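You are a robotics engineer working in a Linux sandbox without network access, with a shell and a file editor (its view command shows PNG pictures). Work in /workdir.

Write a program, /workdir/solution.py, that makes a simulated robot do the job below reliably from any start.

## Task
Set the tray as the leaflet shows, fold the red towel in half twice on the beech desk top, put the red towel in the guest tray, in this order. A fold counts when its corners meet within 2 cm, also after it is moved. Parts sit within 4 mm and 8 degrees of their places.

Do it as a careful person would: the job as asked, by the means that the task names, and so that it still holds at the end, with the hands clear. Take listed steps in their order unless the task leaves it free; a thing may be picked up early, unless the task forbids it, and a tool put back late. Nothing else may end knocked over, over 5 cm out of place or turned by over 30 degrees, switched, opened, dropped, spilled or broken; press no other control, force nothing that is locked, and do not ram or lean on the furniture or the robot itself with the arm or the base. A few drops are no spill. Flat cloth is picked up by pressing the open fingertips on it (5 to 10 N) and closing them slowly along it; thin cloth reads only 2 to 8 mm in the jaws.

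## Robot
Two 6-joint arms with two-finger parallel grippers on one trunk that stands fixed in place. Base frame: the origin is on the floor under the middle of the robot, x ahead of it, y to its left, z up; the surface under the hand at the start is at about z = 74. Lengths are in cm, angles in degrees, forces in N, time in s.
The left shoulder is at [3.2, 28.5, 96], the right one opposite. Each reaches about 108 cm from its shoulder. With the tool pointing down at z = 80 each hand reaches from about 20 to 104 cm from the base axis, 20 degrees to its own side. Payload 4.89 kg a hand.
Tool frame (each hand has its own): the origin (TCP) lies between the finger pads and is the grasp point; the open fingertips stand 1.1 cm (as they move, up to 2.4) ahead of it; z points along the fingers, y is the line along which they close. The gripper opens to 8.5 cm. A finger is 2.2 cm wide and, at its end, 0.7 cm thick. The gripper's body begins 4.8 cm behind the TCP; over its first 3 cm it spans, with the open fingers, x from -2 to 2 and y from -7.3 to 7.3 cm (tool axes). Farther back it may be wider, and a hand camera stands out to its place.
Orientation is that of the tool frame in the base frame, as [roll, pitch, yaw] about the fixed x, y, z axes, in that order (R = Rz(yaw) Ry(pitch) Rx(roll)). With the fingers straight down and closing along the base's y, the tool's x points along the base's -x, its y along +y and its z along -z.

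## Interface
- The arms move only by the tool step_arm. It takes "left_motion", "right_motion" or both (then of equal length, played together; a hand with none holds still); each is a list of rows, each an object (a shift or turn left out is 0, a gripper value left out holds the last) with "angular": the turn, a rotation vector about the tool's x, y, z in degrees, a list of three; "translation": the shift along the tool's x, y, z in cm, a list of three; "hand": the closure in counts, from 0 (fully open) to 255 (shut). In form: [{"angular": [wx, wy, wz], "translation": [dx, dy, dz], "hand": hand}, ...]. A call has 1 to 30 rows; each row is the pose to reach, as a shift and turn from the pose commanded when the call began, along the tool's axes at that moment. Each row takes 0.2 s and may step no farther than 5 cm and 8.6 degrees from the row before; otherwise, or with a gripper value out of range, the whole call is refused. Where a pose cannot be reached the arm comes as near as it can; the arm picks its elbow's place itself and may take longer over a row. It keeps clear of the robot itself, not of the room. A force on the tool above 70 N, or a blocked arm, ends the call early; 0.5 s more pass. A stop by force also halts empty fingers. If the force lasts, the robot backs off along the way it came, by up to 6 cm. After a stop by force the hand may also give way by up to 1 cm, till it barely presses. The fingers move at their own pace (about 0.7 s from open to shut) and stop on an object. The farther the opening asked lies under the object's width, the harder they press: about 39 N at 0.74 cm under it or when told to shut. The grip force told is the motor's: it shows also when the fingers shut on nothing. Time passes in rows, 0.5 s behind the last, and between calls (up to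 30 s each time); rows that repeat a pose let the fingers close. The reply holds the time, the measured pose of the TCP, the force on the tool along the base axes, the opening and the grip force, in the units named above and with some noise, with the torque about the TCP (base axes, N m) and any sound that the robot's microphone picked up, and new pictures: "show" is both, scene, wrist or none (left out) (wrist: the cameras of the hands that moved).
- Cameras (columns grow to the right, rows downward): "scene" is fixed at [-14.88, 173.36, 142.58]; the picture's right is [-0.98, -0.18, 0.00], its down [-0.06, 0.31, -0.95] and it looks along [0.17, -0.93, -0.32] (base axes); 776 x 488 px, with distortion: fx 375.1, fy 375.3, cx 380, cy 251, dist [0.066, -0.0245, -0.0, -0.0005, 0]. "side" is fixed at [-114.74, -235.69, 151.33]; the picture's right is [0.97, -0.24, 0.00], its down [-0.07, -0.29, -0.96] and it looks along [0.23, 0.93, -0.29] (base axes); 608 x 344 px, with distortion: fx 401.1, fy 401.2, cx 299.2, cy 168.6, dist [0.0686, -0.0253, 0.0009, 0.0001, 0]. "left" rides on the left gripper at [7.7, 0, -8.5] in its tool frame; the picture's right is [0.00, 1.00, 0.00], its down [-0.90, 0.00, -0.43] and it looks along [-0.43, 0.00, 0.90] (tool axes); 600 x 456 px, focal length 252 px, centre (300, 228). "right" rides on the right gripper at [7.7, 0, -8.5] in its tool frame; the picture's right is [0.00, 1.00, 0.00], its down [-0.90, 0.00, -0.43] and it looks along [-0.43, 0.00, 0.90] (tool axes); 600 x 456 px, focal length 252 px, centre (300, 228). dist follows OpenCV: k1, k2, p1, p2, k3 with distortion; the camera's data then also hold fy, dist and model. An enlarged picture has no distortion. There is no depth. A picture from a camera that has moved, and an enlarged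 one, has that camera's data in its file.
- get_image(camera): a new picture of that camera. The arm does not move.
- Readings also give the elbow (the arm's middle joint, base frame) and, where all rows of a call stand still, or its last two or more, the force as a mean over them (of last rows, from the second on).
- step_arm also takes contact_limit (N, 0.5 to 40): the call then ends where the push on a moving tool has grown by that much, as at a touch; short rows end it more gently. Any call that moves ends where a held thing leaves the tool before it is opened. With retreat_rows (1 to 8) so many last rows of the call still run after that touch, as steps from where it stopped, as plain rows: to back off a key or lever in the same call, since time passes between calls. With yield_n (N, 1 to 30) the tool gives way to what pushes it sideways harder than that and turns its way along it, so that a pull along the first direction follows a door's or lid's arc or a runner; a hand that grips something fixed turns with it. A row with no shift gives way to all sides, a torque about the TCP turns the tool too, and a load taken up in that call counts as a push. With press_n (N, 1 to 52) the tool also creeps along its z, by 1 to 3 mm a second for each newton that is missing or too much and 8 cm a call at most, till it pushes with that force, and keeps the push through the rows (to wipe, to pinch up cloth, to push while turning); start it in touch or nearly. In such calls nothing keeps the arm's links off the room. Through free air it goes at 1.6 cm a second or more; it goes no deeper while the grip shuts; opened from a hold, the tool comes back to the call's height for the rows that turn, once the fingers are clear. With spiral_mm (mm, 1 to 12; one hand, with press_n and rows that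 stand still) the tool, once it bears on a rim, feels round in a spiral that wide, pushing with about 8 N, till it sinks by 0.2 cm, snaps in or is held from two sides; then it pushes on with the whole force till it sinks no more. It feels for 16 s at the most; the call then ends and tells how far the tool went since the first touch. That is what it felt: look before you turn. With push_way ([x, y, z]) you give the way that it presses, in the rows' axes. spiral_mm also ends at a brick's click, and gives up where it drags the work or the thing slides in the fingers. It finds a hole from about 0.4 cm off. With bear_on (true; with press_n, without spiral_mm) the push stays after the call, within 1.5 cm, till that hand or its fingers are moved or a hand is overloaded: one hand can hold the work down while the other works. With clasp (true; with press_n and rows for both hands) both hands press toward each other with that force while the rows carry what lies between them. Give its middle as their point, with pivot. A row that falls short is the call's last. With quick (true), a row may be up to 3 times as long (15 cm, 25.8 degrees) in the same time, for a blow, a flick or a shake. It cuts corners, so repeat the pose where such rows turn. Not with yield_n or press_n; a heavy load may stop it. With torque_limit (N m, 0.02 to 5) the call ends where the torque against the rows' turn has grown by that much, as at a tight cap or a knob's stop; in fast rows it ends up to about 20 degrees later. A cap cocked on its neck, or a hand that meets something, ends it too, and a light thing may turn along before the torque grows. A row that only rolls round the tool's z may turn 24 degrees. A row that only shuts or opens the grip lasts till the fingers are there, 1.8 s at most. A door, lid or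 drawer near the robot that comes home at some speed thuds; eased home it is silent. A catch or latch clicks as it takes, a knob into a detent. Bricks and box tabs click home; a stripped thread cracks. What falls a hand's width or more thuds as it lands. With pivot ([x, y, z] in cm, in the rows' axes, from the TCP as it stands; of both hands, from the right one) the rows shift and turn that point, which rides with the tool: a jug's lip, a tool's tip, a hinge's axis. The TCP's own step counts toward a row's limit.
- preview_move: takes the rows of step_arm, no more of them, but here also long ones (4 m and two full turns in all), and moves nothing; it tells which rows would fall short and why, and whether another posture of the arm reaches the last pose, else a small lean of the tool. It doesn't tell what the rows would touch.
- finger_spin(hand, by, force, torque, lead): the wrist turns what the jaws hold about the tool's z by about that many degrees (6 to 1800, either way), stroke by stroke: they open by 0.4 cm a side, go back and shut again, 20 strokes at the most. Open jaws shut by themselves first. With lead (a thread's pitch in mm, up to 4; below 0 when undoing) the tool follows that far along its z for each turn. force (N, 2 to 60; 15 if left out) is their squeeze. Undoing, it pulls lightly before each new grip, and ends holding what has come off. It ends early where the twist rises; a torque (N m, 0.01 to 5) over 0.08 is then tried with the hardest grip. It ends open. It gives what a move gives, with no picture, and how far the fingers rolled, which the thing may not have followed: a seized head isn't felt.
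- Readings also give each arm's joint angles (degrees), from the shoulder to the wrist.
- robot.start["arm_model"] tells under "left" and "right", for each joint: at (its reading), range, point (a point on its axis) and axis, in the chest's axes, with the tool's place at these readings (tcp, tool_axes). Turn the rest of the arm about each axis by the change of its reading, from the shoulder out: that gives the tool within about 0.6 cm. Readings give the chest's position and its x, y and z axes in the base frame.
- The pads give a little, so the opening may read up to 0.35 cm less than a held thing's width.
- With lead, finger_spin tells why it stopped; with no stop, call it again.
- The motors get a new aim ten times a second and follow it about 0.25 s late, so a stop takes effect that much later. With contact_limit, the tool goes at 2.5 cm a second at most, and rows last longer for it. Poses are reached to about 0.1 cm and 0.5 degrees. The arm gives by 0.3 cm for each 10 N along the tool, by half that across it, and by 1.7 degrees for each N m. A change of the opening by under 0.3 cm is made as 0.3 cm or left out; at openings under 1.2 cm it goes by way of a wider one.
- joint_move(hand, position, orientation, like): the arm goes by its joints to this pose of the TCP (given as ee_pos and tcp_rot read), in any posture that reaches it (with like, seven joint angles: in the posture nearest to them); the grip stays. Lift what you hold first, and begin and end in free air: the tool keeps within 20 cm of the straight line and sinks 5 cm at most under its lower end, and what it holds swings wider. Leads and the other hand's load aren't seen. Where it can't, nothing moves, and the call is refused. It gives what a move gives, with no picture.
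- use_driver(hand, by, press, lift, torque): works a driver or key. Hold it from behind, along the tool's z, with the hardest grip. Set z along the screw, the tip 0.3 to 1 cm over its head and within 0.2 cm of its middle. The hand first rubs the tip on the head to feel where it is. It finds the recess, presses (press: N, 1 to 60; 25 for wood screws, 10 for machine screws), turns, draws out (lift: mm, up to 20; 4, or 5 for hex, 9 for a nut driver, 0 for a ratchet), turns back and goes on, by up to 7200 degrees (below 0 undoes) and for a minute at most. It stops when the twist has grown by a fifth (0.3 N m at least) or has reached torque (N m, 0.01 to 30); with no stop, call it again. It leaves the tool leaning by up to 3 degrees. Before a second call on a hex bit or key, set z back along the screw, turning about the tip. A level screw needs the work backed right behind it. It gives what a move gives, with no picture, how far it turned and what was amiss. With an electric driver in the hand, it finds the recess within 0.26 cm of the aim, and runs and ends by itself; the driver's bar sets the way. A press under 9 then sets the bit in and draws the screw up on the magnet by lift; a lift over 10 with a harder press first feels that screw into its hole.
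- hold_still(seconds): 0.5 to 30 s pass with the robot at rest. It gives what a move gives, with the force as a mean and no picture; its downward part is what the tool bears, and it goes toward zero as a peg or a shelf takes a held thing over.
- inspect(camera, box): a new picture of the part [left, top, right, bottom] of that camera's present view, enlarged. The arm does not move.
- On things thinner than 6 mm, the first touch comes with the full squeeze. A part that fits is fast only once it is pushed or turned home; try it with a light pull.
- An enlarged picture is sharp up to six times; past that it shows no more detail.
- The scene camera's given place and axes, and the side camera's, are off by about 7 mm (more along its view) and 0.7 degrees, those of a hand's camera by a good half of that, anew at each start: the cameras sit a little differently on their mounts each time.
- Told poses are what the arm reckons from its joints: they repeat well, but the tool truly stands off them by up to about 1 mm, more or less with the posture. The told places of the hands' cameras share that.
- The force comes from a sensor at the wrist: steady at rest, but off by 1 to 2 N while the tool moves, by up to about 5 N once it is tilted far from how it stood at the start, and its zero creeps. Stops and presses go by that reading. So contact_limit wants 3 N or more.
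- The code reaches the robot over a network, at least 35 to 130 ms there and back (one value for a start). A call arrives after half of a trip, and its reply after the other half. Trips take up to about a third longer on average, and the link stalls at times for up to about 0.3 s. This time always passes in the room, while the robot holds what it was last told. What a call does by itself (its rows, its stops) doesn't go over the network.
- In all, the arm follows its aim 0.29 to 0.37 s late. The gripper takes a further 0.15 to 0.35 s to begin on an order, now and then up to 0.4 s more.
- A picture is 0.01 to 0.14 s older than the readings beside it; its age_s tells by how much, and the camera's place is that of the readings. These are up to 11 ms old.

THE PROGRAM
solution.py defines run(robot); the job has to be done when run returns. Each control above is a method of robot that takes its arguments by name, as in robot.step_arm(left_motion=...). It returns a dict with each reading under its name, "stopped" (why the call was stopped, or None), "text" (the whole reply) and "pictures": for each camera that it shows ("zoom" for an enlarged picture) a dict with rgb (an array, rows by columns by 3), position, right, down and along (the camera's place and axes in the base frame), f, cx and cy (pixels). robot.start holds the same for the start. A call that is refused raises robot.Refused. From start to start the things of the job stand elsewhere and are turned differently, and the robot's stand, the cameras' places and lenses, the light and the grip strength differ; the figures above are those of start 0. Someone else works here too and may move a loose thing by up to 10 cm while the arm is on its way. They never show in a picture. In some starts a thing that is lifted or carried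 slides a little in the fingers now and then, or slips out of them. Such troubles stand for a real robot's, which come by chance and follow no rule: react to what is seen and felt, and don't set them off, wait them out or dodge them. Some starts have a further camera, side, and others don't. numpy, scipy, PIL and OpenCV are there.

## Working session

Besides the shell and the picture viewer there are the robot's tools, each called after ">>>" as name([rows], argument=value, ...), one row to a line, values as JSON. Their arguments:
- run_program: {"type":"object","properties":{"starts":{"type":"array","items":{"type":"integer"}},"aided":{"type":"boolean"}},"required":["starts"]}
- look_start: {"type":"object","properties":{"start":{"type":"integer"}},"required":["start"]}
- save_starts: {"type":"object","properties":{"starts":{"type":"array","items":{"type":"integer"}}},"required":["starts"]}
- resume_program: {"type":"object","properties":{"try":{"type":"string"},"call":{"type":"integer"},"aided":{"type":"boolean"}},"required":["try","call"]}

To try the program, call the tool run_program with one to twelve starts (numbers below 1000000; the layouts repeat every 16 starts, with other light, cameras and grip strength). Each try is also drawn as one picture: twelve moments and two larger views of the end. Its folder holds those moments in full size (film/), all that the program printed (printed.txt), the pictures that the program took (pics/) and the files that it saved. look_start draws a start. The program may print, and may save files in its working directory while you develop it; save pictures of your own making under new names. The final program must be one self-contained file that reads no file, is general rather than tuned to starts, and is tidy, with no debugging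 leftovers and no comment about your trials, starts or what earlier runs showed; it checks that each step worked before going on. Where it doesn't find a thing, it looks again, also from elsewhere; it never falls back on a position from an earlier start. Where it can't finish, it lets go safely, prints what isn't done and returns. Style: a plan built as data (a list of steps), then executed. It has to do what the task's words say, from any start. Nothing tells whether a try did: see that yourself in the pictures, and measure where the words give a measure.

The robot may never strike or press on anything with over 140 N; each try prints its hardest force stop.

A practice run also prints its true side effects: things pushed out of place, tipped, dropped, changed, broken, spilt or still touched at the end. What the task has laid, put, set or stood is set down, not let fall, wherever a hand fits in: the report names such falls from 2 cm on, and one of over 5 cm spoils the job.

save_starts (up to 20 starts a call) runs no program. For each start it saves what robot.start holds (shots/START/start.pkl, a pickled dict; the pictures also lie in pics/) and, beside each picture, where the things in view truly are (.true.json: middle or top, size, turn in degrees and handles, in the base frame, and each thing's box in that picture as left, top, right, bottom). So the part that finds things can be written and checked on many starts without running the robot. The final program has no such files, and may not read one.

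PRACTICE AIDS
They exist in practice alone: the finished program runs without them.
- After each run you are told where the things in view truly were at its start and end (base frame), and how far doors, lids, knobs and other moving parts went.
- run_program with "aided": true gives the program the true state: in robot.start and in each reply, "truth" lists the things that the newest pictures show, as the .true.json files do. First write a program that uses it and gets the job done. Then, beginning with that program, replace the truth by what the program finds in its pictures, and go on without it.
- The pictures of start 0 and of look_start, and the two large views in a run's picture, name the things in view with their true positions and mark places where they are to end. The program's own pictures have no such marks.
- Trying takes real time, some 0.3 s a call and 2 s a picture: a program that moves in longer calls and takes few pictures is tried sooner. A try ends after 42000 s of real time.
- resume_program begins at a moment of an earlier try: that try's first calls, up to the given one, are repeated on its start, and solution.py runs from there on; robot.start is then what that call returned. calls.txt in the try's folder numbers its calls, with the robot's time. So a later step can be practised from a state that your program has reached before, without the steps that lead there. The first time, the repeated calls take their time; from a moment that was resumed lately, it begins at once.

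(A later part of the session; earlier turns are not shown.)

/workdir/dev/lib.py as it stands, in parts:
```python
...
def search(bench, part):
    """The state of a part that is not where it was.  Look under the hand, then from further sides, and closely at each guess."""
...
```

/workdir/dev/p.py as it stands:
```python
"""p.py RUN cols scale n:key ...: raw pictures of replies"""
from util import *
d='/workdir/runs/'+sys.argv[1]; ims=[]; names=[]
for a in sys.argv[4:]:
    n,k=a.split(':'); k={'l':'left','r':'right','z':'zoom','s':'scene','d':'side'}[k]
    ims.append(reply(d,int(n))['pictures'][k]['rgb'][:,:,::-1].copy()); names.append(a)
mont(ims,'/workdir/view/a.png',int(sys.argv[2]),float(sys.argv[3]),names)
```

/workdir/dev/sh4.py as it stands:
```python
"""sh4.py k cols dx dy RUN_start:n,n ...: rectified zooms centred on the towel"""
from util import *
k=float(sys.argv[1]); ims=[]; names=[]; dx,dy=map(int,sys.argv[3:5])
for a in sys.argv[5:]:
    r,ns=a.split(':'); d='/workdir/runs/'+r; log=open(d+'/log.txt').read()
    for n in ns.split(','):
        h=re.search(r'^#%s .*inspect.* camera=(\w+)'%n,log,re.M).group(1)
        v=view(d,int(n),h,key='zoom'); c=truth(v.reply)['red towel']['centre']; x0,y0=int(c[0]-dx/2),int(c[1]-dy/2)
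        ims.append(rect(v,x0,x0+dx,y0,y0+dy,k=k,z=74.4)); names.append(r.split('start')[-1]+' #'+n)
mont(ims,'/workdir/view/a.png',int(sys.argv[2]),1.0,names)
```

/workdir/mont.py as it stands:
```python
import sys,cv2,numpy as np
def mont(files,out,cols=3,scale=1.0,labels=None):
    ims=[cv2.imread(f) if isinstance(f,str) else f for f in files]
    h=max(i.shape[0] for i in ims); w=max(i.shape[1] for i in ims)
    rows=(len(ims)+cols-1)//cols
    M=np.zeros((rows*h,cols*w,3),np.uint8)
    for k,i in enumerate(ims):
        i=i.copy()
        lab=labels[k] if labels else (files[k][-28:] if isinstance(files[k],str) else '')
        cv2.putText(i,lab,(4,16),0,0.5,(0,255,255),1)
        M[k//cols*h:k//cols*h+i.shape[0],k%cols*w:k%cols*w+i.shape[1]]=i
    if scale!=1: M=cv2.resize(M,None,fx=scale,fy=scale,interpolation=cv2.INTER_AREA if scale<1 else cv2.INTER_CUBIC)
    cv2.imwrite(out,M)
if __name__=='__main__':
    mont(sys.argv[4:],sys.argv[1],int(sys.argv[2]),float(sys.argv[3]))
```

```bash
cd /workdir && for s in 64 66 70 79 65; do echo == $s;  sed -n '/STEP fold it in half again/,/STEP lay it/p' runs/052_start$s/log.txt | cut -c1-215 | grep -v "touch left" | head -44; done | cut -c1-215 | head -180
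```

```text
== 64
STEP fold it in half again
   overhang 3.47
#143 621s step_arm t=369.6 | r20 [50.13, 14.87, 75.12] [-105.2, 0.1, -78.0] F[-2.2, -0.4, 0.1] o5.52 g0 
#144 622s step_arm t=371.1 | r4 [55.32, 15.94, 75.1] [-105.2, 0.1, -78.2] F[-2.2, -0.5, -0.2] o5.52 g0 show=wrist
#145 625s step_arm t=372.6 | r4 [54.94, 15.87, 76.76] [-105.2, 0.1, -78.1] F[-1.3, -0.2, -0.6] o5.52 g0 show=wrist
      towel [[54.6, 17.8, 74.0], [59.6, -9.4, 74.3], [59.9, -9.7, 74.8], [54.3, 16.8, 75.1]] 0.51 75.4
#146 630s step_arm t=375.3 | r10 [54.39, 15.7, 75.07] [-105.0, -0.1, -78.1] F[-1.4, -0.5, 0.3] o1.23 g0 
#147 634s step_arm t=376.7 | r2 [54.4, 15.7, 75.1] [-104.9, -0.1, -78.1] F[-0.7, -0.2, 1.9] o0.24 g33 show=wrist
      towel [[54.7, 17.8, 74.8], [59.6, -9.4, 74.3], [59.9, -9.7, 74.8], [54.2, 17.0, 75.1]] 0.51 75.4
   clamped [0.24]
#148 642s step_arm t=379.4 | l10 [70.14, 18.67, 77.16] [178.1, 0.2, -168.4] F[-0.3, -0.7, -0.3] o3.99 g0 show=wrist
#149 646s step_arm t=380.9 | l4 [70.17, 18.65, 76.47] [178.5, 0.4, -168.4] F[-1.3, -1.5, 9.8] o4.05 g2 press_n=7.0
#150 652s step_arm t=383.0 | l7 [70.48, 17.5, 76.62] [178.2, -0.1, -168.1] F[-1.2, 1.5, 6.4] o1.17 g0 press_n=7.0
#151 659s step_arm t=384.7 | l2 [70.48, 17.41, 76.61] [178.5, 0.0, -168.4] F[-2.8, -1.9, 7.0] o0.48 g21 press_n=7.0
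#152 674s step_arm t=388.2 | l14 [72.42, 8.11, 84.97] [179.6, -0.2, -168.4] F[-3.8, -1.1, 0.0] o0.24 g32 | r14 [57.17, 3.66, 85.41] [-179.7, 67.7, -168.4] F[1.8, 1.2, -0.5] o0.24 g33 show=wrist
      towel [[58.6, 4.0, 87.0], [59.8, -9.5, 74.3], [60.2, -9.7, 74.8], [57.6, 3.7, 86.3]] 0.3 87.0
#153 693s step_arm t=391.7 | l14 [74.41, -1.4, 77.66] [179.9, -0.5, -168.2] F[-9.3, -7.1, 3.0] o0.24 g33 | r14 [60.36, -8.25, 76.56] [119.7, -0.2, 101.9] F[7.7, 6.8, 1.2] o0.27 g33 show=wrist
      towel [[61.9, -9.9, 75.9], [59.8, -9.4, 74.2], [60.1, -9.7, 74.3], [60.6, -9.1, 76.4]] 0.23 77.2
#154 701s step_arm t=393.4 | l5 [74.92, -2.56, 77.92] [179.6, 0.1, -168.0] F[-0.5, -0.4, -0.2] o3.03 g0 
#155 709s step_arm t=395.2 | l6 [75.28, -4.0, 83.93] [179.7, 0.1, -168.0] F[-0.9, -0.7, -0.4] o3.03 g0 show=wrist
      towel [[61.7, -10.1, 75.8], [59.7, -9.4, 74.1], [60.1, -9.7, 74.2], [60.3, -9.3, 76.4]] 0.23 78.6
#156 717s step_arm t=397.1 | l6 [73.97, 0.43, 77.6] [179.8, 0.2, -168.5] F[-0.9, -0.7, 0.0] o3.03 g0 
#157 723s step_arm t=398.6 | l4 [74.01, 0.38, 77.05] [179.8, 0.2, -168.5] F[-1.7, -1.4, 3.2] o3.00 g0 press_n=5.0 bear_on=True show=wrist
      towel [[61.7, -10.1, 75.8], [59.6, -9.3, 74.1], [60.0, -9.7, 74.2], [60.3, -9.2, 76.4]] 0.22 77.4
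#158 731s step_arm t=400.7 | r7 [61.27, -8.15, 78.13] [119.9, 0.1, 101.5] F[-1.5, -0.5, -0.7] o3.99 g0 show=wrist
      towel [[61.7, -9.8, 77.4], [59.6, -9.3, 74.2], [60.0, -9.6, 74.3], [60.7, -9.6, 76.3]] 0.22 77.4
#159 738s step_arm t=403.4 | r10 [54.97, -9.51, 89.13] [119.9, 0.1, 101.5] F[-1.5, -0.2, -0.5] o3.99 g0 show=wrist
      towel [[61.0, -9.4, 77.1], [59.6, -9.2, 74.1], [59.9, -9.6, 74.2], [60.4, -10.0, 74.1]] 0.23 77.5
#160 742s step_arm t=405.0 | l5 [73.99, 0.47, 85.77] [179.8, 0.2, -168.5] F[-0.6, -0.5, -0.1] o3.03 g0 
#161 745s step_arm t=408.7 | l15 [61.81, 42.08, 101.92] [-179.8, 0.2, -179.7] F[-0.3, -0.8, -0.5] o8.52 g0 | r15 [69.04, -1.51, 112.01] [-179.9, -0.3, 180.0] F[0.1, 0.0, -0.2] o8.52 g0 show=wrist
      towel [[61.0, -10.1, 75.5], [59.6, -9.2, 74.1], [59.9, -9.6, 74.2], [60.4, -10.0, 74.1]] 0.23 77.6
#162 745s inspect camera=right box=[185, 58, 402, 223]
   TRUTH [[61.0,-10.1,75.5],[59.6,-9.2,74.1],[59.9,-9.6,74.2],[60.4,-10.0,74.1]] sides 2.2 0.6 / 1.5 0.5 diag 1.8 1.1 all 2.17
   folded? share 0.218 [67.7 -1.7] [19.1 12.2] 5.8 [19.1 19.2 14.3] even 0.35
SETBACK the towel does not lie as it should
#163 746s step_arm t=409.7 | r1 [69.06, -1.52, 111.98] [-179.9, -0.3, 179.9] F[0.0, -0.2, -0.2] o8.52 g0 
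#164 748s step_arm t=413.4 | r15 [62.01, -41.98, 101.99] [-179.9, 0.0, 179.9] F[0.1, 0.3, 0.5] o8.52 g0 
#165 748s step_arm t=414.3 | l1 [61.83, 42.01, 101.88] [-179.8, 0.1, -179.7] F[-0.3, -1.1, -0.2] o8.52 g0 
#166 749s step_arm t=415.7 | l4 [61.92, 42.02, 101.92] [179.9, -0.2, -179.7] F[-1.0, -0.7, 0.0] o8.52 g0 
#167 752s step_arm t=418.6 | l11 [61.93, 42.05, 101.95] [179.9, -0.2, -179.7] F[-0.9, -0.9, 0.3] o8.52 g0 | r11 [67.71, -1.6, 112.02] [-179.8, 0.0, 180.0] F[0.0, 0.1, 0.2] o8.52 g0 show=wrist
#168 752s inspect camera=right box=[188, 66, 402, 228]
   TRUTH [[61.0,-10.1,75.5],[59.6,-9.2,74.1],[59.9,-9.6,74.2],[60.4,-10.0,74.1]] sides 2.2 0.6 / 1.5 0.5 diag 1.8 1.1 all 2.17
   folded? share 0.220 [67.8 -1.7] [19.2 12.1] 5.8 [19.3 19.2 14.4] even 0.35
   flat? share 0.22 [19.2 12.1] short [13.7 12.5 12.8 13.3]
== 66
STEP fold it in half again
   overhang 3.18
#160 876s step_arm t=436.4 | r21 [50.26, 14.25, 75.02] [-105.0, 0.1, -78.2] F[1.3, -0.9, 1.5] o5.51 g0 
#161 877s step_arm t=438.0 | r4 [55.36, 15.28, 75.01] [-104.9, 0.0, -78.2] F[1.0, -0.7, 0.6] o5.51 g0 show=wrist
#162 879s step_arm t=439.5 | r4 [55.02, 15.32, 76.63] [-105.0, 0.0, -78.2] F[1.6, -0.7, 1.2] o5.51 g0 show=wrist
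      towel [[61.5, -10.5, 74.1], [54.9, 16.4, 73.9], [54.3, 16.3, 75.2], [60.2, -10.1, 74.1]] 0.51 75.7
#163 885s step_arm t=442.2 | r10 [54.41, 15.14, 74.99] [-104.9, 0.1, -78.1] F[1.8, -1.1, 0.8] o1.33 g0 
#164 900s step_arm t=448.1 | r2 [54.41, 15.14, 75.01] [-104.9, 0.1, -78.1] F[2.3, -1.0, 2.1] o0.27 g13 show=wrist
      towel [[61.5, -10.5, 74.1], [54.9, 16.4, 74.8], [54.3, 16.6, 75.1], [60.2, -10.1, 74.1]] 0.51 75.7
   clamped [0.27]
#165 909s step_arm t=450.8 | l10 [70.23, 18.58, 77.06] [178.1, -0.1, -168.2] F[-0.1, -0.2, 0.3] o3.95 g0 show=wrist
      towel [[61.4, -10.5, 74.1], [54.9, 16.4, 74.8], [54.3, 16.6, 75.1], [60.2, -10.1, 74.1]] 0.51 75.7
#166 913s step_arm t=452.4 | l4 [70.26, 18.58, 76.45] [178.6, 0.1, -168.3] F[-2.6, -1.6, 10.3] o3.99 g2 press_n=7.0
#167 919s step_arm t=454.5 | l7 [70.58, 17.35, 76.57] [178.2, 0.0, -168.0] F[-0.8, 0.2, 7.9] o1.33 g0 press_n=7.0
#168 937s step_arm t=460.4 | l2 [70.58, 17.29, 76.59] [178.2, 0.2, -167.9] F[-1.9, -2.1, 7.0] o0.23 g18 press_n=7.0
#169 949s step_arm t=463.9 | l14 [72.62, 8.02, 84.82] [179.8, -0.3, -167.8] F[-1.1, -0.5, -0.2] o0.23 g17 | r14 [57.35, 3.05, 85.31] [-179.9, 67.7, -167.7] F[2.3, 0.3, 0.5] o0.27 g13 show=wrist
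      towel [[61.9, -10.6, 74.1], [58.5, 3.4, 86.2], [58.0, 3.2, 86.4], [60.6, -10.3, 74.2]] 0.32 86.4
#170 964s step_arm t=467.6 | l14 [74.58, -1.53, 77.81] [-180.0, -0.3, -168.3] F[-7.4, -5.1, 7.3] o0.23 g18 | r14 [60.47, -8.91, 76.42] [119.8, -0.3, 102.1] F[7.1, 3.2, 1.5] o0.27 g13 show=wrist
      towel [[62.0, -10.7, 74.1], [61.5, -10.0, 76.1], [60.8, -9.9, 76.3], [60.7, -10.4, 74.1]] 0.26 78.1
#171 969s step_arm t=469.3 | l5 [75.08, -2.72, 77.76] [179.8, -0.2, -168.1] F[-2.0, -1.5, -0.6] o3.00 g0 
#172 977s step_arm t=471.2 | l6 [75.34, -4.29, 83.69] [179.9, -0.4, -168.0] F[-4.4, -2.4, -2.4] o3.00 g0 show=wrist
      towel [[61.9, -10.2, 74.1], [61.5, -10.0, 76.1], [60.8, -9.9, 76.4], [60.7, -9.8, 74.1]] 0.24 83.1
#173 983s step_arm t=473.1 | l6 [74.09, 0.11, 77.64] [-179.9, -0.2, -168.0] F[-4.0, -3.6, 0.8] o3.08 g0 
#174 988s step_arm t=474.6 | l4 [74.11, 0.11, 77.24] [-179.9, -0.2, -168.0] F[-3.7, -4.5, 1.9] o3.08 g0 press_n=5.0 bear_on=True show=wrist
      towel [[61.9, -10.2, 74.1], [61.4, -10.0, 76.1], [60.8, -9.9, 76.3], [60.7, -9.8, 74.1]] 0.25 77.1
#175 994s step_arm t=476.2 | l4 [74.1, 0.1, 76.98] [-179.9, -0.2, -168.0] F[-4.9, -4.5, 3.2] o3.08 g0 press_n=5.0 bear_on=True show=wrist
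      towel [[61.9, -10.2, 74.1], [61.5, -10.0, 76.1], [60.8, -9.9, 76.3], [60.7, -9.8, 74.1]] 0.25 76.9
#176 1002s step_arm t=478.3 | r7 [61.43, -8.75, 78.01] [120.2, 0.0, 102.1] F[1.0, -1.0, 0.2] o3.99 g0 show=wrist
      towel [[62.0, -10.1, 74.1], [61.9, -7.5, 78.3], [61.5, -9.4, 76.6], [60.8, -9.7, 74.2]] 0.25 78.3
#177 1014s step_arm t=481.0 | r10 [55.17, -10.11, 89.0] [120.1, 0.0, 102.1] F[1.2, -0.8, 0.4] o3.99 g0 show=wrist
      towel [[62.0, -10.1, 74.1], [61.7, -7.3, 78.1], [61.4, -9.6, 76.5], [60.8, -9.7, 74.1]] 0.25 78.1
#178 1017s step_arm t=482.7 | l5 [74.24, 0.28, 85.45] [179.9, 0.1, -168.0] F[0.0, 0.0, -0.2] o3.04 g0 
#179 1019s step_arm t=486.4 | l15 [62.02, 42.12, 101.74] [-179.9, 0.4, 179.8] F[-0.4, 0.2, -0.3] o8.51 g0 | r15 [69.19, -1.98, 111.9] [-179.8, -0.1, 180.0] F[0.3, 0.0, 0.2] o8.51 g0 show=wrist
      towel [[62.0, -10.1, 74.1], [60.1, -3.4, 75.8], [61.2, -10.1, 74.1], [60.8, -9.7, 74.1]] 0.25 77.3
#180 1020s inspect camera=right box=[191, 64, 409, 230]
   TRUTH [[62.0,-10.1,74.1],[60.1,-3.4,75.8],[61.2,-10.1,74.1],[60.8,-9.7,74.1]] sides 7.2 0.6 / 1.3 7.0 diag 0.8 6.6 all 7.17
   folded? share 0.240 [69.3 -1.5] [19.4 13.2] 14.2 [19.8 19.6 13.2] even 0.33
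SETBACK the towel does not lie as it should
#181 1020s step_arm t=487.5 | r1 [69.19, -1.99, 111.89] [-179.8, -0.1, 179.9] F[0.3, -0.2, 0.0] o8.51 g0 
#182 1022s step_arm t=491.2 | r15 [62.06, -41.96, 101.93] [-180.0, -0.1, 179.9] F[0.1, 0.0, 0.1] o8.51 g0 
#183 1023s step_arm t=492.1 | l1 [62.05, 42.08, 101.75] [-180.0, 0.4, 179.8] F[-0.2, -0.4, -0.4] o8.51 g0 
#184 1024s step_arm t=493.6 | l4 [61.93, 42.05, 101.76] [-180.0, 0.4, 179.8] F[0.0, -0.1, -0.2] o8.51 g0 
#185 1026s step_arm t=496.5 | l11 [62.03, 42.07, 101.78] [-180.0, 0.1, -179.8] F[0.1, -0.5, 0.1] o8.51 g0 | r11 [69.27, -1.46, 111.86] [-179.8, -0.1, 179.9] F[0.3, 0.0, 0.1] o8.51 g0 show=wrist
#186 1026s inspect camera=right box=[188, 64, 407, 230]
== 70
STEP fold it in half again
   overhang 1.99
   slide [78.7  7.3] [-0.5  2.2] 3.6
#119 539s step_arm t=303.6 | r10 [78.74, 7.32, 76.36] [-179.7, 0.0, -168.6] F[-0.2, -0.6, 0.7] o7.48 g0 show=wrist
   touch right [78.7  7.3] changed 0.03
#120 543s step_arm t=305.2 | r4 [78.78, 7.32, 75.66] [-179.8, 0.1, -168.5] F[-0.4, -0.8, 5.0] o7.51 g1 press_n=7.0
#121 547s step_arm t=306.9 | r5 [78.25, 10.08, 75.62] [-179.9, 0.3, -160.0] F[0.1, -2.2, 6.5] o7.56 g2 press_n=6.0
#122 551s step_arm t=309.7 | l10 [62.03, 42.05, 101.87] [-179.8, 0.0, -179.8] F[-0.5, -0.2, 0.2] o8.52 g0 | r10 [70.06, 6.85, 112.04] [-179.8, -0.2, -179.9] F[-0.1, -0.4, 0.6] o8.52 g0 show=wrist
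      towel [[58.9, 17.5, 71.0], [66.9, -8.6, 74.1], [66.8, -9.3, 74.2], [58.7, 16.4, 71.0]] 0.51 75.4
#123 552s inspect camera=right box=[180, 67, 423, 251]
   TRUTH [[58.9,17.5,71.0],[66.9,-8.6,74.1],[66.8,-9.3,74.2],[58.7,16.4,71.0]] sides 27.5 27.1 / 1.1 0.7 diag 28.1 26.5 all 28.12
   overhang 3.43
#124 555s step_arm t=315.0 | r22 [54.81, 14.48, 75.17] [-105.2, -0.1, -69.2] F[-2.1, -0.2, 0.3] o5.52 g0 
#125 558s step_arm t=316.6 | r4 [60.0, 16.32, 75.16] [-105.2, -0.1, -69.2] F[-2.2, -0.5, 0.4] o5.52 g0 show=wrist
      towel [[61.7, 17.6, 70.3], [66.9, -8.6, 74.1], [66.8, -9.3, 74.2], [61.7, 16.5, 70.3]] 0.5 75.4
#126 561s step_arm t=318.1 | r4 [59.61, 16.24, 76.78] [-105.2, -0.1, -69.2] F[-1.9, -0.5, -0.1] o5.52 g0 show=wrist
      towel [[60.6, 17.4, 70.3], [66.9, -8.6, 74.1], [66.8, -9.3, 74.2], [60.7, 16.7, 71.8]] 0.5 75.6
#127 568s step_arm t=320.8 | r10 [59.09, 16.06, 75.14] [-105.0, 0.1, -69.5] F[-2.0, -0.2, 0.5] o1.36 g0 
#128 582s step_arm t=326.8 | r2 [59.07, 16.06, 75.13] [-105.0, 0.1, -69.5] F[-2.2, -0.1, 0.7] o0.32 g9 show=wrist
      towel [[60.7, 17.7, 70.7], [66.9, -8.6, 74.1], [66.8, -9.2, 74.2], [60.9, 17.1, 72.8]] 0.49 75.5
   clamped [0.32]
#129 590s step_arm t=329.9 | l10 [72.56, 20.81, 77.11] [178.2, 0.2, -159.6] F[-0.3, -0.4, 0.8] o3.96 g0 show=wrist
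      towel [[60.6, 17.7, 70.6], [66.8, -8.5, 74.1], [66.8, -9.2, 74.2], [60.9, 17.1, 72.8]] 0.49 75.5
#130 595s step_arm t=331.5 | l4 [72.59, 20.78, 76.5] [178.6, 0.4, -159.7] F[-0.8, -1.3, 9.6] o4.04 g2 press_n=7.0
#131 601s step_arm t=333.6 | l7 [73.1, 19.6, 76.62] [178.4, 0.2, -159.9] F[0.0, 1.3, 7.6] o1.20 g0 press_n=7.0
#132 622s step_arm t=339.6 | l2 [73.15, 19.56, 76.62] [178.2, 0.0, -159.9] F[-0.3, -0.1, 6.5] o0.29 g4 press_n=7.0
#133 634s step_arm t=343.1 | l14 [76.51, 10.74, 84.9] [179.5, 0.0, -159.3] F[-2.4, -0.3, 0.5] o0.29 g4 | r14 [63.69, 4.47, 85.31] [-179.9, 67.6, -159.3] F[0.0, 0.5, 0.2] o0.29 g7 show=wrist
      towel [[62.1, 17.7, 74.1], [67.0, -8.3, 74.1], [66.9, -8.9, 74.2], [67.0, 6.6, 84.1]] 0.41 85.6
#134 649s step_arm t=346.6 | l14 [79.95, 1.7, 77.57] [180.0, -0.2, -159.3] F[-4.4, -4.0, 0.2] o0.32 g4 | r14 [68.51, -6.99, 76.47] [120.0, -0.4, 110.5] F[2.4, 3.0, 0.9] o0.29 g8 show=wrist
      towel [[66.6, 13.2, 74.1], [67.0, -8.3, 74.1], [67.0, -8.9, 74.2], [72.4, -5.7, 75.4]] 0.31 77.6
#135 656s step_arm t=348.4 | l5 [80.59, 0.45, 77.94] [179.9, 0.1, -159.2] F[-0.4, 0.0, 0.0] o2.95 g0 
#136 662s step_arm t=350.4 | l6 [81.08, -0.95, 83.89] [180.0, 0.1, -159.2] F[-0.2, -0.2, -0.5] o2.95 g0 show=wrist
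      towel [[66.8, 12.7, 74.1], [67.0, -8.3, 74.1], [67.0, -8.9, 74.2], [72.2, -6.0, 75.7]] 0.3 77.6
#137 669s step_arm t=352.3 | l6 [79.18, 3.24, 77.62] [179.9, 0.1, -159.2] F[-0.5, -0.2, 0.6] o2.95 g0 
#138 674s step_arm t=353.8 | l4 [79.22, 3.24, 76.98] [179.9, 0.1, -159.2] F[-0.1, -0.1, 1.0] o2.95 g0 press_n=5.0 bear_on=True show=wrist
      towel [[66.7, 12.0, 74.1], [67.0, -8.3, 74.1], [67.0, -8.9, 74.2], [72.2, -5.9, 75.6]] 0.29 77.9
#139 681s step_arm t=355.4 | l4 [79.2, 3.25, 76.82] [179.9, 0.2, -159.2] F[0.6, -0.7, 4.3] o2.95 g0 press_n=5.0 bear_on=True show=wrist
      towel [[66.6, 11.7, 74.1], [67.0, -8.3, 74.1], [67.0, -8.9, 74.2], [72.3, -5.9, 75.5]] 0.29 77.9
#140 690s step_arm t=357.6 | r7 [69.51, -6.55, 78.05] [120.0, -0.2, 110.5] F[-1.5, -1.0, 0.7] o4.04 g0 show=wrist
      towel [[66.6, 11.7, 74.1], [67.0, -8.3, 74.1], [66.9, -8.9, 74.2], [71.1, -3.4, 78.2]] 0.29 78.2
#141 699s step_arm t=360.3 | r10 [63.48, -8.85, 89.03] [120.0, -0.2, 110.5] F[-1.4, -0.7, 0.7] o4.04 g0 show=wrist
      towel [[66.6, 11.7, 74.1], [67.0, -8.3, 74.1], [67.0, -8.9, 74.2], [67.2, -8.9, 75.2]] 0.29 77.5
#142 703s step_arm t=362.1 | l5 [79.18, 3.23, 85.59] [-180.0, 0.1, -159.2] F[-0.1, 0.4, -0.1] o2.95 g0 
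#143 705s step_arm t=365.6 | l14 [62.18, 42.15, 101.92] [-179.6, 0.0, 179.9] F[-0.1, -1.3, 0.1] o8.52 g0 | r14 [74.54, 0.24, 111.98] [-179.7, 0.0, 179.9] F[-0.1, -0.5, 0.6] o8.52 g0 show=wrist
== 79
STEP fold it in half again
   overhang 3.29
#118 546s step_arm t=313.6 | r21 [55.26, 14.81, 74.96] [-105.2, -0.1, -77.4] F[-0.6, -2.6, -0.1] o5.47 g0 
#119 547s step_arm t=315.1 | r4 [60.39, 15.87, 75.02] [-105.0, 0.0, -77.6] F[-0.6, -2.5, -0.6] o5.47 g0 show=wrist
#120 550s step_arm t=316.7 | r4 [60.0, 15.82, 76.67] [-105.0, -0.1, -77.6] F[0.2, -2.4, -1.4] o5.47 g0 show=wrist
      towel [[59.6, 17.7, 74.0], [65.0, -9.6, 74.3], [65.2, -10.4, 75.1], [59.3, 16.6, 74.2]] 0.52 75.6
#121 555s step_arm t=319.5 | r10 [59.41, 15.7, 74.96] [-105.0, -0.1, -77.6] F[-0.5, -2.9, -0.3] o1.33 g0 
#122 559s step_arm t=321.2 | r2 [59.41, 15.7, 75.01] [-104.9, -0.1, -77.6] F[-0.5, -3.1, 1.5] o0.25 g32 show=wrist
      towel [[59.7, 17.7, 74.9], [65.0, -9.6, 74.3], [65.2, -10.4, 75.1], [59.4, 16.5, 75.1]] 0.52 75.6
   clamped [0.25]
#123 567s step_arm t=324.2 | l11 [75.11, 18.67, 77.1] [178.3, 0.1, -167.3] F[0.0, -0.1, 0.3] o4.03 g0 show=wrist
      towel [[59.7, 17.7, 74.8], [65.0, -9.6, 74.3], [65.2, -10.4, 75.1], [59.4, 16.5, 75.1]] 0.52 75.6
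#124 571s step_arm t=325.8 | l4 [75.11, 18.67, 76.43] [178.8, 0.3, -167.3] F[-0.9, 0.3, 9.3] o4.07 g1 press_n=7.0
#125 578s step_arm t=328.0 | l7 [75.46, 17.37, 76.58] [178.3, 0.4, -167.5] F[-0.9, 2.3, 6.4] o1.19 g0 press_n=7.0
#126 601s step_arm t=334.0 | l2 [75.45, 17.31, 76.6] [178.5, 0.6, -167.5] F[-0.4, -0.1, 7.0] o0.36 g4 press_n=7.0
#127 617s step_arm t=337.5 | l14 [77.66, 8.14, 84.69] [179.6, -0.4, -167.5] F[-1.6, -0.1, 0.0] o0.25 g32 | r14 [62.41, 3.33, 85.31] [179.4, 67.5, -168.1] F[1.6, -1.7, -1.1] o0.25 g32 show=wrist
      towel [[63.9, 3.7, 87.0], [65.4, -10.0, 74.4], [65.7, -10.7, 75.3], [62.8, 3.4, 85.9]] 0.32 87.0
#128 633s step_arm t=341.1 | l14 [79.71, -1.27, 77.74] [179.7, -0.7, -167.4] F[-6.6, -3.1, 5.4] o0.25 g31 | r14 [65.77, -8.79, 76.4] [119.7, -0.2, 102.6] F[5.6, 2.6, 0.9] o0.25 g32 show=wrist
      towel [[67.0, -10.8, 76.0], [65.3, -10.0, 74.2], [65.5, -10.7, 75.1], [66.0, -9.3, 76.3]] 0.26 76.9
#129 640s step_arm t=342.9 | l5 [80.14, -2.56, 77.8] [179.8, -0.3, -167.3] F[0.5, 0.9, -0.1] o2.95 g0 
#130 646s step_arm t=344.9 | l6 [80.5, -4.03, 83.76] [179.9, -0.3, -167.3] F[-0.5, 1.0, -0.6] o2.95 g0 show=wrist
      towel [[66.8, -10.9, 75.9], [65.2, -10.0, 74.1], [65.3, -10.7, 74.8], [65.8, -9.4, 76.3]] 0.27 82.0
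#131 655s step_arm t=346.8 | l6 [79.13, 0.31, 77.58] [179.9, -0.3, -167.3] F[-1.5, -2.1, 2.6] o2.95 g0 
#132 663s step_arm t=348.4 | l4 [79.16, 0.26, 77.36] [-180.0, -0.3, -167.3] F[-2.4, -1.8, 3.2] o2.95 g0 press_n=5.0 bear_on=True show=wrist
      towel [[67.0, -10.8, 75.8], [65.1, -10.0, 74.1], [65.3, -10.8, 74.8], [65.8, -9.4, 76.3]] 0.26 76.3
#133 673s step_arm t=350.6 | r7 [66.74, -8.7, 77.94] [120.0, -0.1, 102.5] F[-0.2, -1.5, -1.0] o4.03 g0 show=wrist
      towel [[67.4, -9.1, 77.8], [65.1, -10.0, 74.3], [65.3, -10.7, 75.1], [66.9, -9.8, 76.7]] 0.27 77.8
#134 686s step_arm t=353.3 | r10 [60.46, -10.11, 88.97] [120.0, -0.1, 102.5] F[0.6, -1.6, -0.5] o4.03 g0 show=wrist
      towel [[66.6, -8.6, 77.8], [65.1, -10.0, 74.3], [65.3, -10.7, 75.1], [66.6, -10.3, 74.8]] 0.27 77.9
#135 691s step_arm t=355.1 | l5 [79.14, 0.35, 85.69] [179.9, -0.3, -167.3] F[-0.8, -0.1, -0.3] o2.95 g0 
#136 695s step_arm t=359.8 | l15 [62.06, 41.98, 101.63] [179.9, 0.1, 179.8] F[0.1, 0.5, 0.2] o8.53 g0 | r15 [74.38, -1.87, 111.91] [-180.0, 0.1, -180.0] F[-0.3, -0.3, -1.1] o8.53 g0 show=wrist
      towel [[68.6, -9.7, 74.6], [65.1, -10.0, 74.2], [65.2, -10.8, 74.9], [68.5, -9.9, 74.5]] 0.29 76.1
#137 695s inspect camera=right box=[184, 48, 417, 226]
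   TRUTH [[68.6,-9.7,74.6],[65.1,-10.0,74.2],[65.2,-10.8,74.9],[68.5,-9.9,74.5]] sides 3.5 3.4 / 0.2 1.1 diag 3.6 3.4 all 3.59
   folded? share 0.268 [73.2 -1.1] [20.5 14.4] 24.3 [19.8 21.6 13.9] even 0.53
SETBACK the towel does not lie as it should
#138 696s step_arm t=360.9 | r1 [74.38, -1.87, 111.93] [-180.0, 0.1, -180.0] F[-0.4, -0.3, -0.8] o8.53 g0 
#139 698s step_arm t=364.6 | r15 [61.92, -42.03, 101.96] [179.8, 0.1, -180.0] F[1.0, -0.1, -0.8] o8.53 g0 
#140 699s step_arm t=365.6 | l1 [62.08, 41.98, 101.61] [179.9, 0.1, 179.8] F[-0.5, 0.8, 0.0] o8.53 g0 
#141 699s step_arm t=367.2 | l4 [62.08, 41.96, 101.74] [179.9, 0.0, 179.8] F[0.6, 0.6, 0.3] o8.53 g0 
#142 702s step_arm t=370.1 | l11 [62.03, 41.99, 101.75] [179.9, 0.1, 179.8] F[0.6, 0.5, 0.2] o8.53 g0 | r11 [73.22, -0.97, 111.83] [180.0, 0.1, 180.0] F[0.2, -0.9, -0.4] o8.53 g0 show=wrist
#143 702s inspect camera=right box=[179, 57, 411, 233]
   TRUTH [[68.6,-9.7,74.6],[65.1,-10.0,74.2],[65.2,-10.8,74.9],[68.5,-9.9,74.5]] sides 3.5 3.4 / 0.2 1.1 diag 3.6 3.4 all 3.59
   folded? share 0.270 [73.2 -1.1] [20.7 14.6] 24.4 [19.9 21.7 14. ] even 0.53
```

```bash
cd /workdir/dev && python sh4.py 11 5 30 34 052_start64:142,162 052_start65:196,218,249 052_start66:159,180 052_start70:118,123,144 052_start79:117,137 052_start67:104,121,138
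```

```text
(no output)
```

View /workdir/view/a.png

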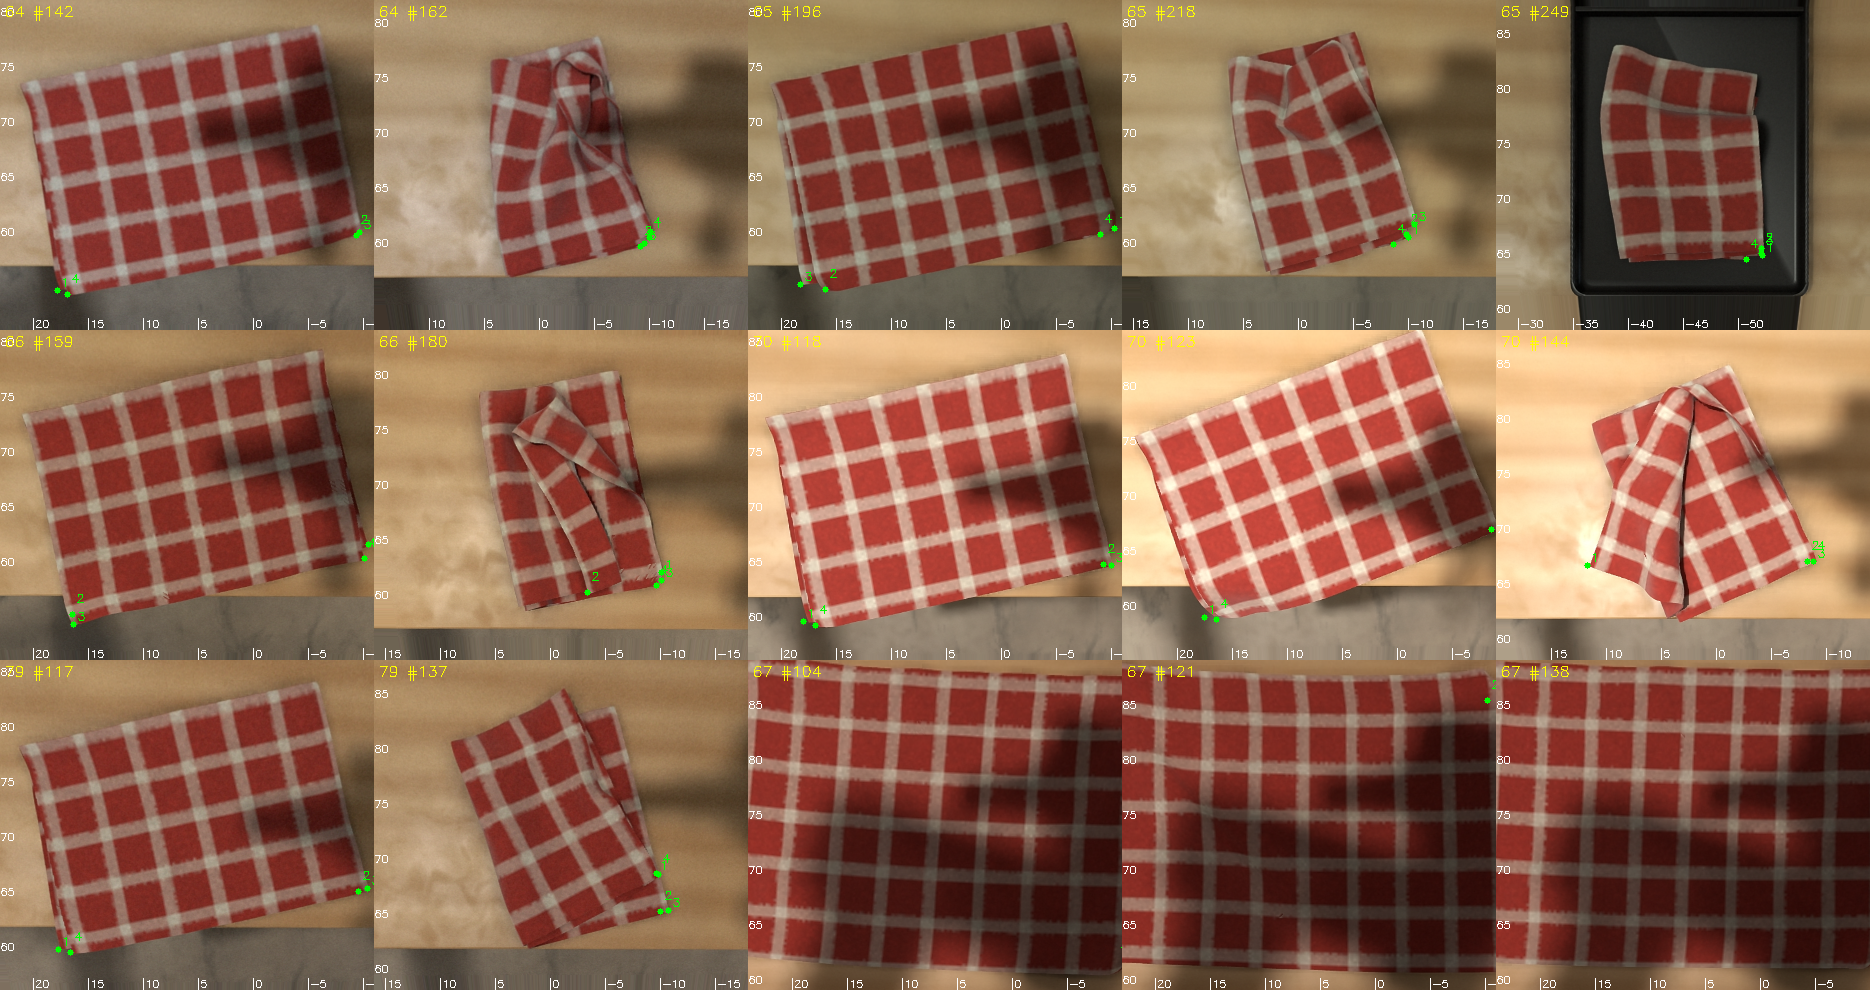

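```bash
cd /workdir/dev && cat > c1.py <<'E'
"""c1.py RUN_start...: which corners were pinched, and their state once the towel lies flat"""
from util import *
import ast
def fit(C):
    best=None
    for sg in (1,-1):
        M=np.array([[0,0],[27.6,0],[27.6,39.5],[0,39.5]])*[1,sg]
        for skip in range(4):
            k=[i for i in range(4) if i!=skip]; a,b=M[k]-M[k].mean(0),C[k,:2]-C[k,:2].mean(0)
            t=np.arctan2((a[:,0]*b[:,1]-a[:,1]*b[:,0]).sum(),(a*b).sum()); R=np.array([[np.cos(t),-np.sin(t)],[np.sin(t),np.cos(t)]])
            P=(M-M[k].mean(0))@R.T+C[k,:2].mean(0); e=np.linalg.norm(P-C[:,:2],axis=1)
            if best is None or e[k].sum()<best[0]: best=(e[k].sum(),e)
    return best[1]
if __name__=='__main__':
  for r in sys.argv[1:]:
    L=open('/workdir/runs/%s/log.txt'%r).read().split('\n'); C=None; out=[]; n=0
    for l in L:
        m=re.search(r'towel (\[\[.*\]\])',l)
        if m: C=np.array(ast.literal_eval(m.group(1)))
        m=re.search(r'touch (\w+) \[ *([-\d.]+) +([-\d.]+) *\]',l)
        if m and C is not None:
            d=np.linalg.norm(C[:,:2]-[float(m.group(2)),float(m.group(3))],axis=1); pend=(out.append('%s%d@%.1f'%(m.group(1)[0],d.argmin(),d.min())))
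        if 'STEP smooth' in l: out.append('|SMOOTH')
        if 'open?' in l and '|SMOOTH' not in out: out.append('/')
        if 'flat?' in l:
            out.append('-> err %s z %s'%(fit(C).round(1),(C[:,2]-74.1).round(1))); n+=1
            if n>1: break
        if 'STEP fold' in l: break
    print(r,' '.join(out))
E
python c1.py 036_start52 036_start58 036_start59 036_start61 052_start64 052_start65 052_start66 052_start67 052_start70 052_start79; grep -n inspect ../runs/052_start67/log.txt | head -6 | cut -c1-60
```

```text
036_start52 l3@2.9 r1@3.5 l2@2.9 r1@1.9 / l3@2.3 r0@3.2 / / |SMOOTH l2@6.0 r1@6.1 -> err [0.  0.1 0.4 0.1] z [0.  0.3 1.2 0.4] -> err [0.  0.1 0.4 0.1] z [0.  0.3 1.2 0.4]
036_start58 l2@3.6 r0@2.5 l2@2.0 r1@2.8 / / |SMOOTH l3@5.6 r0@5.6 -> err [0.1 0.1 0.1 0.5] z [0.  0.  0.4 0.1] -> err [0.1 0.1 0.1 0.5] z [0.  0.  0.4 0.1]
036_start59 l3@3.2 r1@4.5 l3@2.5 r0@2.9 / l1@2.5 r3@3.2 l1@2.7 r2@2.9 / l1@2.5 r2@3.1 / / |SMOOTH l0@5.7 r3@5.7 -> err [0.2 0.7 0.1 0.2] z [0.8 0.5 0.  0. ] -> err [0.2 0.7 0.1 0.2] z [0.8 0.5 0.  0. ]
036_start61 l2@3.7 r0@2.2 l2@3.7 r1@2.5 / l3@1.7 r0@2.7 / / |SMOOTH l2@5.5 r1@5.9 -> err [0.1 0.4 0.5 0.9] z [0.  0.2 0.4 0. ] -> err [0.1 0.4 0.5 0.9] z [0.  0.2 0.4 0. ]
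052_start64 l2@2.2 r0@2.4 l2@0.8 r1@2.5 / / |SMOOTH l3@5.3 r0@5.7 -> err [0.2 0.3 0.6 0.3] z [0.3 0.1 0.5 0.9] -> err [0.2 0.3 0.6 0.3] z [0.3 0.1 0.5 0.9]
052_start65 l3@3.3 r1@2.8 l2@2.8 r1@2.2 / l2@2.6 r1@2.1 / l0@2.6 r2@2.2 l0@3.0 r3@2.8 / l0@2.5 r2@3.3 l0@2.6 r3@1.8 / |SMOOTH l1@3.5 r2@5.5 -> err [0.2 1.7 0.4 0.2] z [0.  1.1 0.5 0. ] -> err [0.2 1.7 0.4 0.2] z [0.  1.1 0.5 0. ]
052_start66 l3@3.3 r1@0.8 l2@2.7 r1@2.3 / l3@3.0 r0@2.8 / l2@3.0 r0@3.4 l3@2.9 r0@2.2 / / |SMOOTH l2@5.7 r1@5.5 -> err [0.1 0.5 0.5 1. ] z [0.1 0.4 1.3 0. ] -> err [0.1 0.5 0.5 1. ] z [0.1 0.4 1.3 0. ]
052_start67 l2@3.2 r0@3.5 l2@2.7 r1@2.4 / / |SMOOTH l3@5.0 r0@5.8 -> err [0.4 3.8 0.1 0.5] z [0.  1.7 0.8 0. ] l2@5.8 r1@3.0 -> err [0.  5.2 0.  0. ] z [0.4 0.  0.2 0. ]
052_start70 l2@3.3 r0@3.5 l2@3.0 r1@3.1 / / |SMOOTH l3@5.0 r0@5.5 -> err [0.1 0.1 0.  0.1] z [0. 0. 0. 0.] -> err [0.1 0.1 0.  0.1] z [0. 0. 0. 0.]
052_start79 l3@3.2 r1@3.3 l2@0.9 r1@3.1 / / |SMOOTH l3@5.7 r0@5.7 -> err [0.1 0.  0.3 0.1] z [0.5 0.1 0.6 0. ] -> err [0.1 0.  0.3 0.1] z [0.5 0.1 0.6 0. ]
90:#55 115s inspect camera=left box=[215, 87, 448, 264]
105:#63 178s inspect camera=right box=[243, 46, 529, 263]
125:#74 278s inspect camera=left box=[122, 6, 461, 264]
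148:#86 369s inspect camera=left box=[136, 39, 419, 254]
183:#104 467s inspect camera=left box=[161, 36, 451, 257]
217:#121 558s inspect camera=left box=[148, 34, 442, 257]
```

```bash
cd /workdir/dev && grep -h inspect ../runs/052_start65/log.txt | cut -d' ' -f1 | head -14 | tr '\n' ' '; python sh4.py 12 3 40 52 052_start67:74,86,104,121 052_start65:167,184
```

```text
#55 #63 #74 #87 #100 #108 #119 #133 #142 #153 #167 #184 #196 #218 
```

View /workdir/view/a.png

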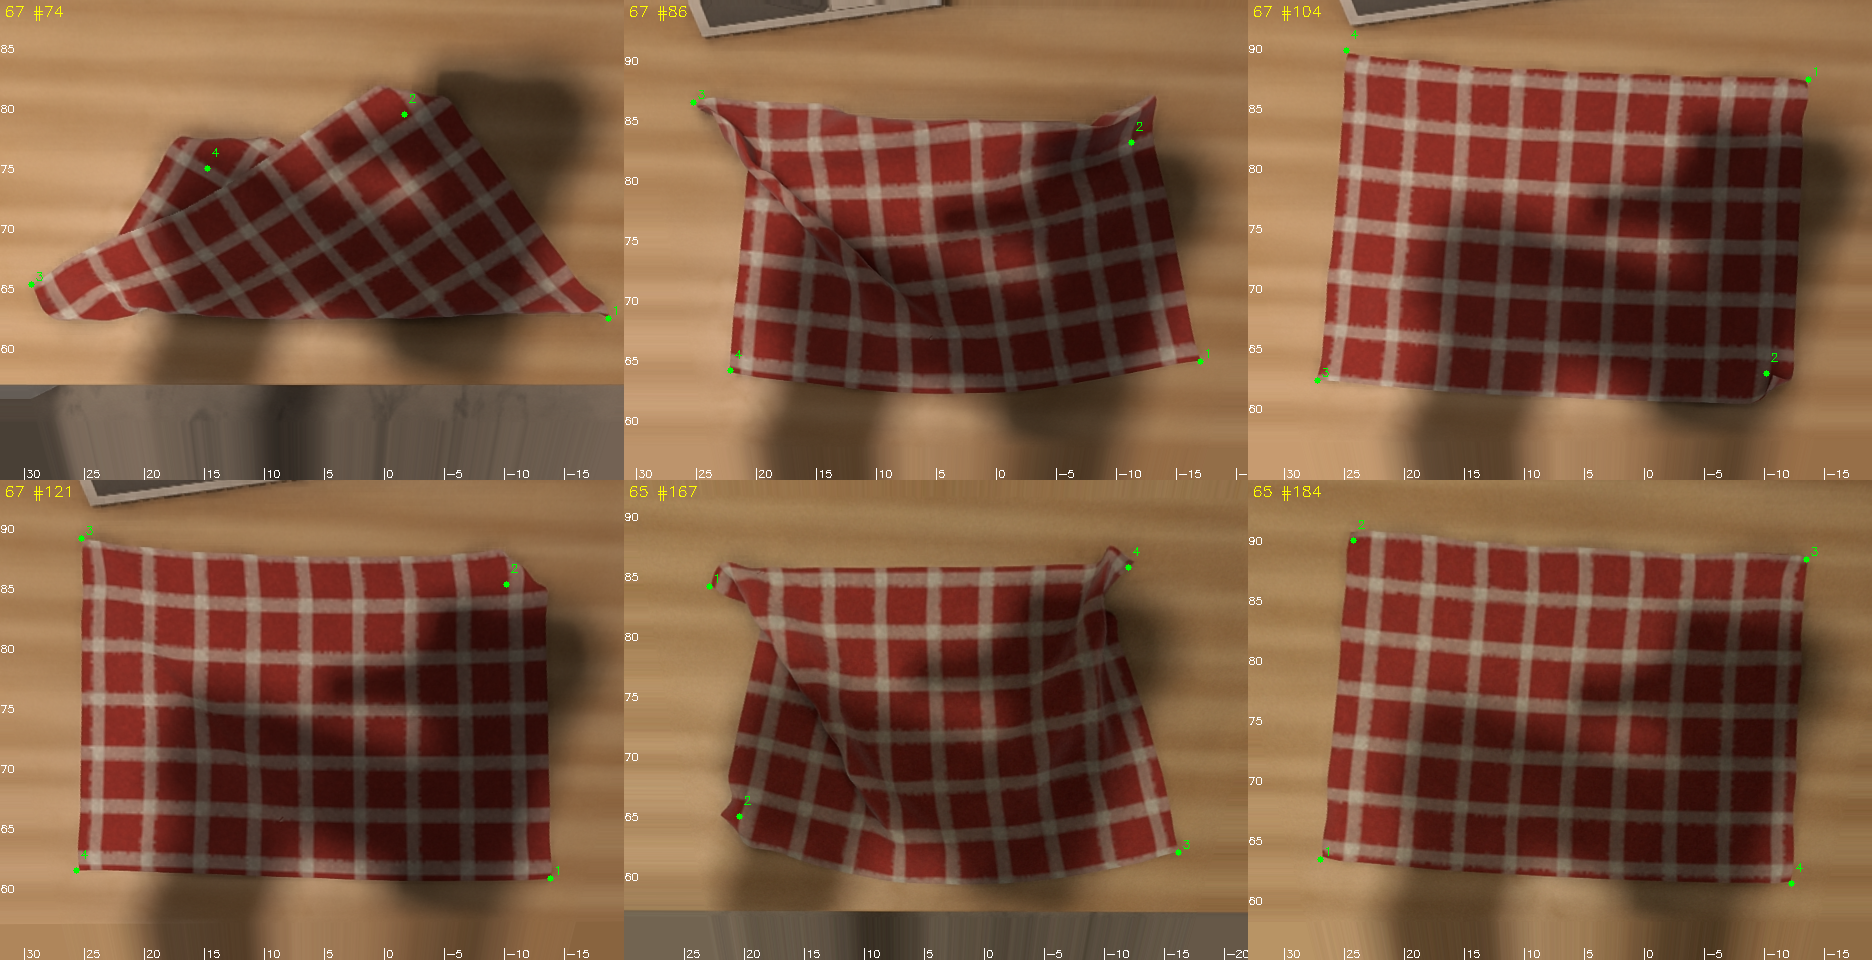

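```bash
cd /workdir/dev && sed -n '/VARIANT/,$p' ../runs/052_start65/log.txt | grep -E "VARIANT|towel|inspect" | cut -c1-140; python p.py 052_start65 4 0.55 231:z 235:z 239:z 243:z 233:z 237:z 241:z 245:z 232:r 236:r 240:r 244:r
```

```text
   VARIANT 2
      towel [[84.7, -39.6, 100.9], [84.9, -39.7, 100.8], [85.1, -39.8, 100.8], [83.9, -38.6, 100.5]] 0.09 100.9
#231 1381s inspect camera=scene box=[600, 214, 730, 308]
      towel [[65.7, -51.2, 77.8], [65.9, -51.3, 77.8], [66.1, -51.4, 77.8], [65.3, -50.0, 77.3]] 0.23 77.8
#233 1401s inspect camera=scene box=[621, 248, 704, 307]
      towel [[65.7, -51.2, 77.8], [65.9, -51.3, 77.8], [66.1, -51.4, 77.8], [65.2, -50.0, 77.3]] 0.23 77.8
   VARIANT 3
      towel [[83.6, -40.6, 100.9], [83.8, -40.6, 100.8], [84.1, -40.6, 100.8], [82.7, -39.9, 100.3]] 0.09 100.9
#235 1420s inspect camera=scene box=[600, 214, 730, 308]
      towel [[83.6, -40.6, 100.9], [83.8, -40.6, 100.8], [84.1, -40.6, 100.8], [82.6, -39.9, 100.4]] 0.09 100.9
      towel [[65.7, -51.3, 77.8], [65.9, -51.4, 77.9], [66.1, -51.5, 77.9], [65.3, -50.1, 77.3]] 0.24 78.2
#237 1438s inspect camera=scene box=[621, 248, 704, 307]
      towel [[65.7, -51.3, 77.8], [65.9, -51.4, 77.9], [66.1, -51.5, 77.8], [65.3, -50.1, 77.3]] 0.24 78.2
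   VARIANT 0
      towel [[83.5, -41.0, 100.7], [83.7, -41.1, 100.7], [83.9, -41.2, 100.7], [83.0, -39.9, 100.2]] 0.1 100.7
#239 1457s inspect camera=scene box=[600, 214, 730, 308]
      towel [[65.8, -51.3, 77.8], [66.0, -51.4, 77.8], [66.2, -51.5, 77.8], [65.4, -50.1, 77.3]] 0.24 77.8
#241 1477s inspect camera=scene box=[621, 248, 704, 307]
   VARIANT 1
      towel [[84.4, -39.0, 101.0], [84.6, -39.2, 100.8], [84.8, -39.3, 100.7], [83.6, -38.1, 100.5]] 0.08 101.0
#243 1500s inspect camera=scene box=[600, 214, 730, 308]
      towel [[84.4, -39.0, 101.0], [84.6, -39.2, 100.8], [84.8, -39.3, 100.7], [83.6, -38.1, 100.4]] 0.07 101.0
      towel [[65.7, -51.3, 77.9], [66.0, -51.4, 77.8], [66.2, -51.5, 77.8], [65.4, -50.1, 77.3]] 0.22 77.9
#245 1522s inspect camera=scene box=[621, 248, 704, 307]
      towel [[66.0, -51.4, 77.9], [66.2, -51.5, 77.9], [66.8, -51.7, 78.0], [65.6, -50.0, 77.3]] 0.22 78.0
      towel [[64.8, -52.2, 74.6], [65.0, -52.1, 74.8], [65.4, -52.1, 75.5], [64.4, -50.8, 74.6]] 0.23 78.0
#249 1543s inspect camera=right box=[194, 72, 395, 225]
```

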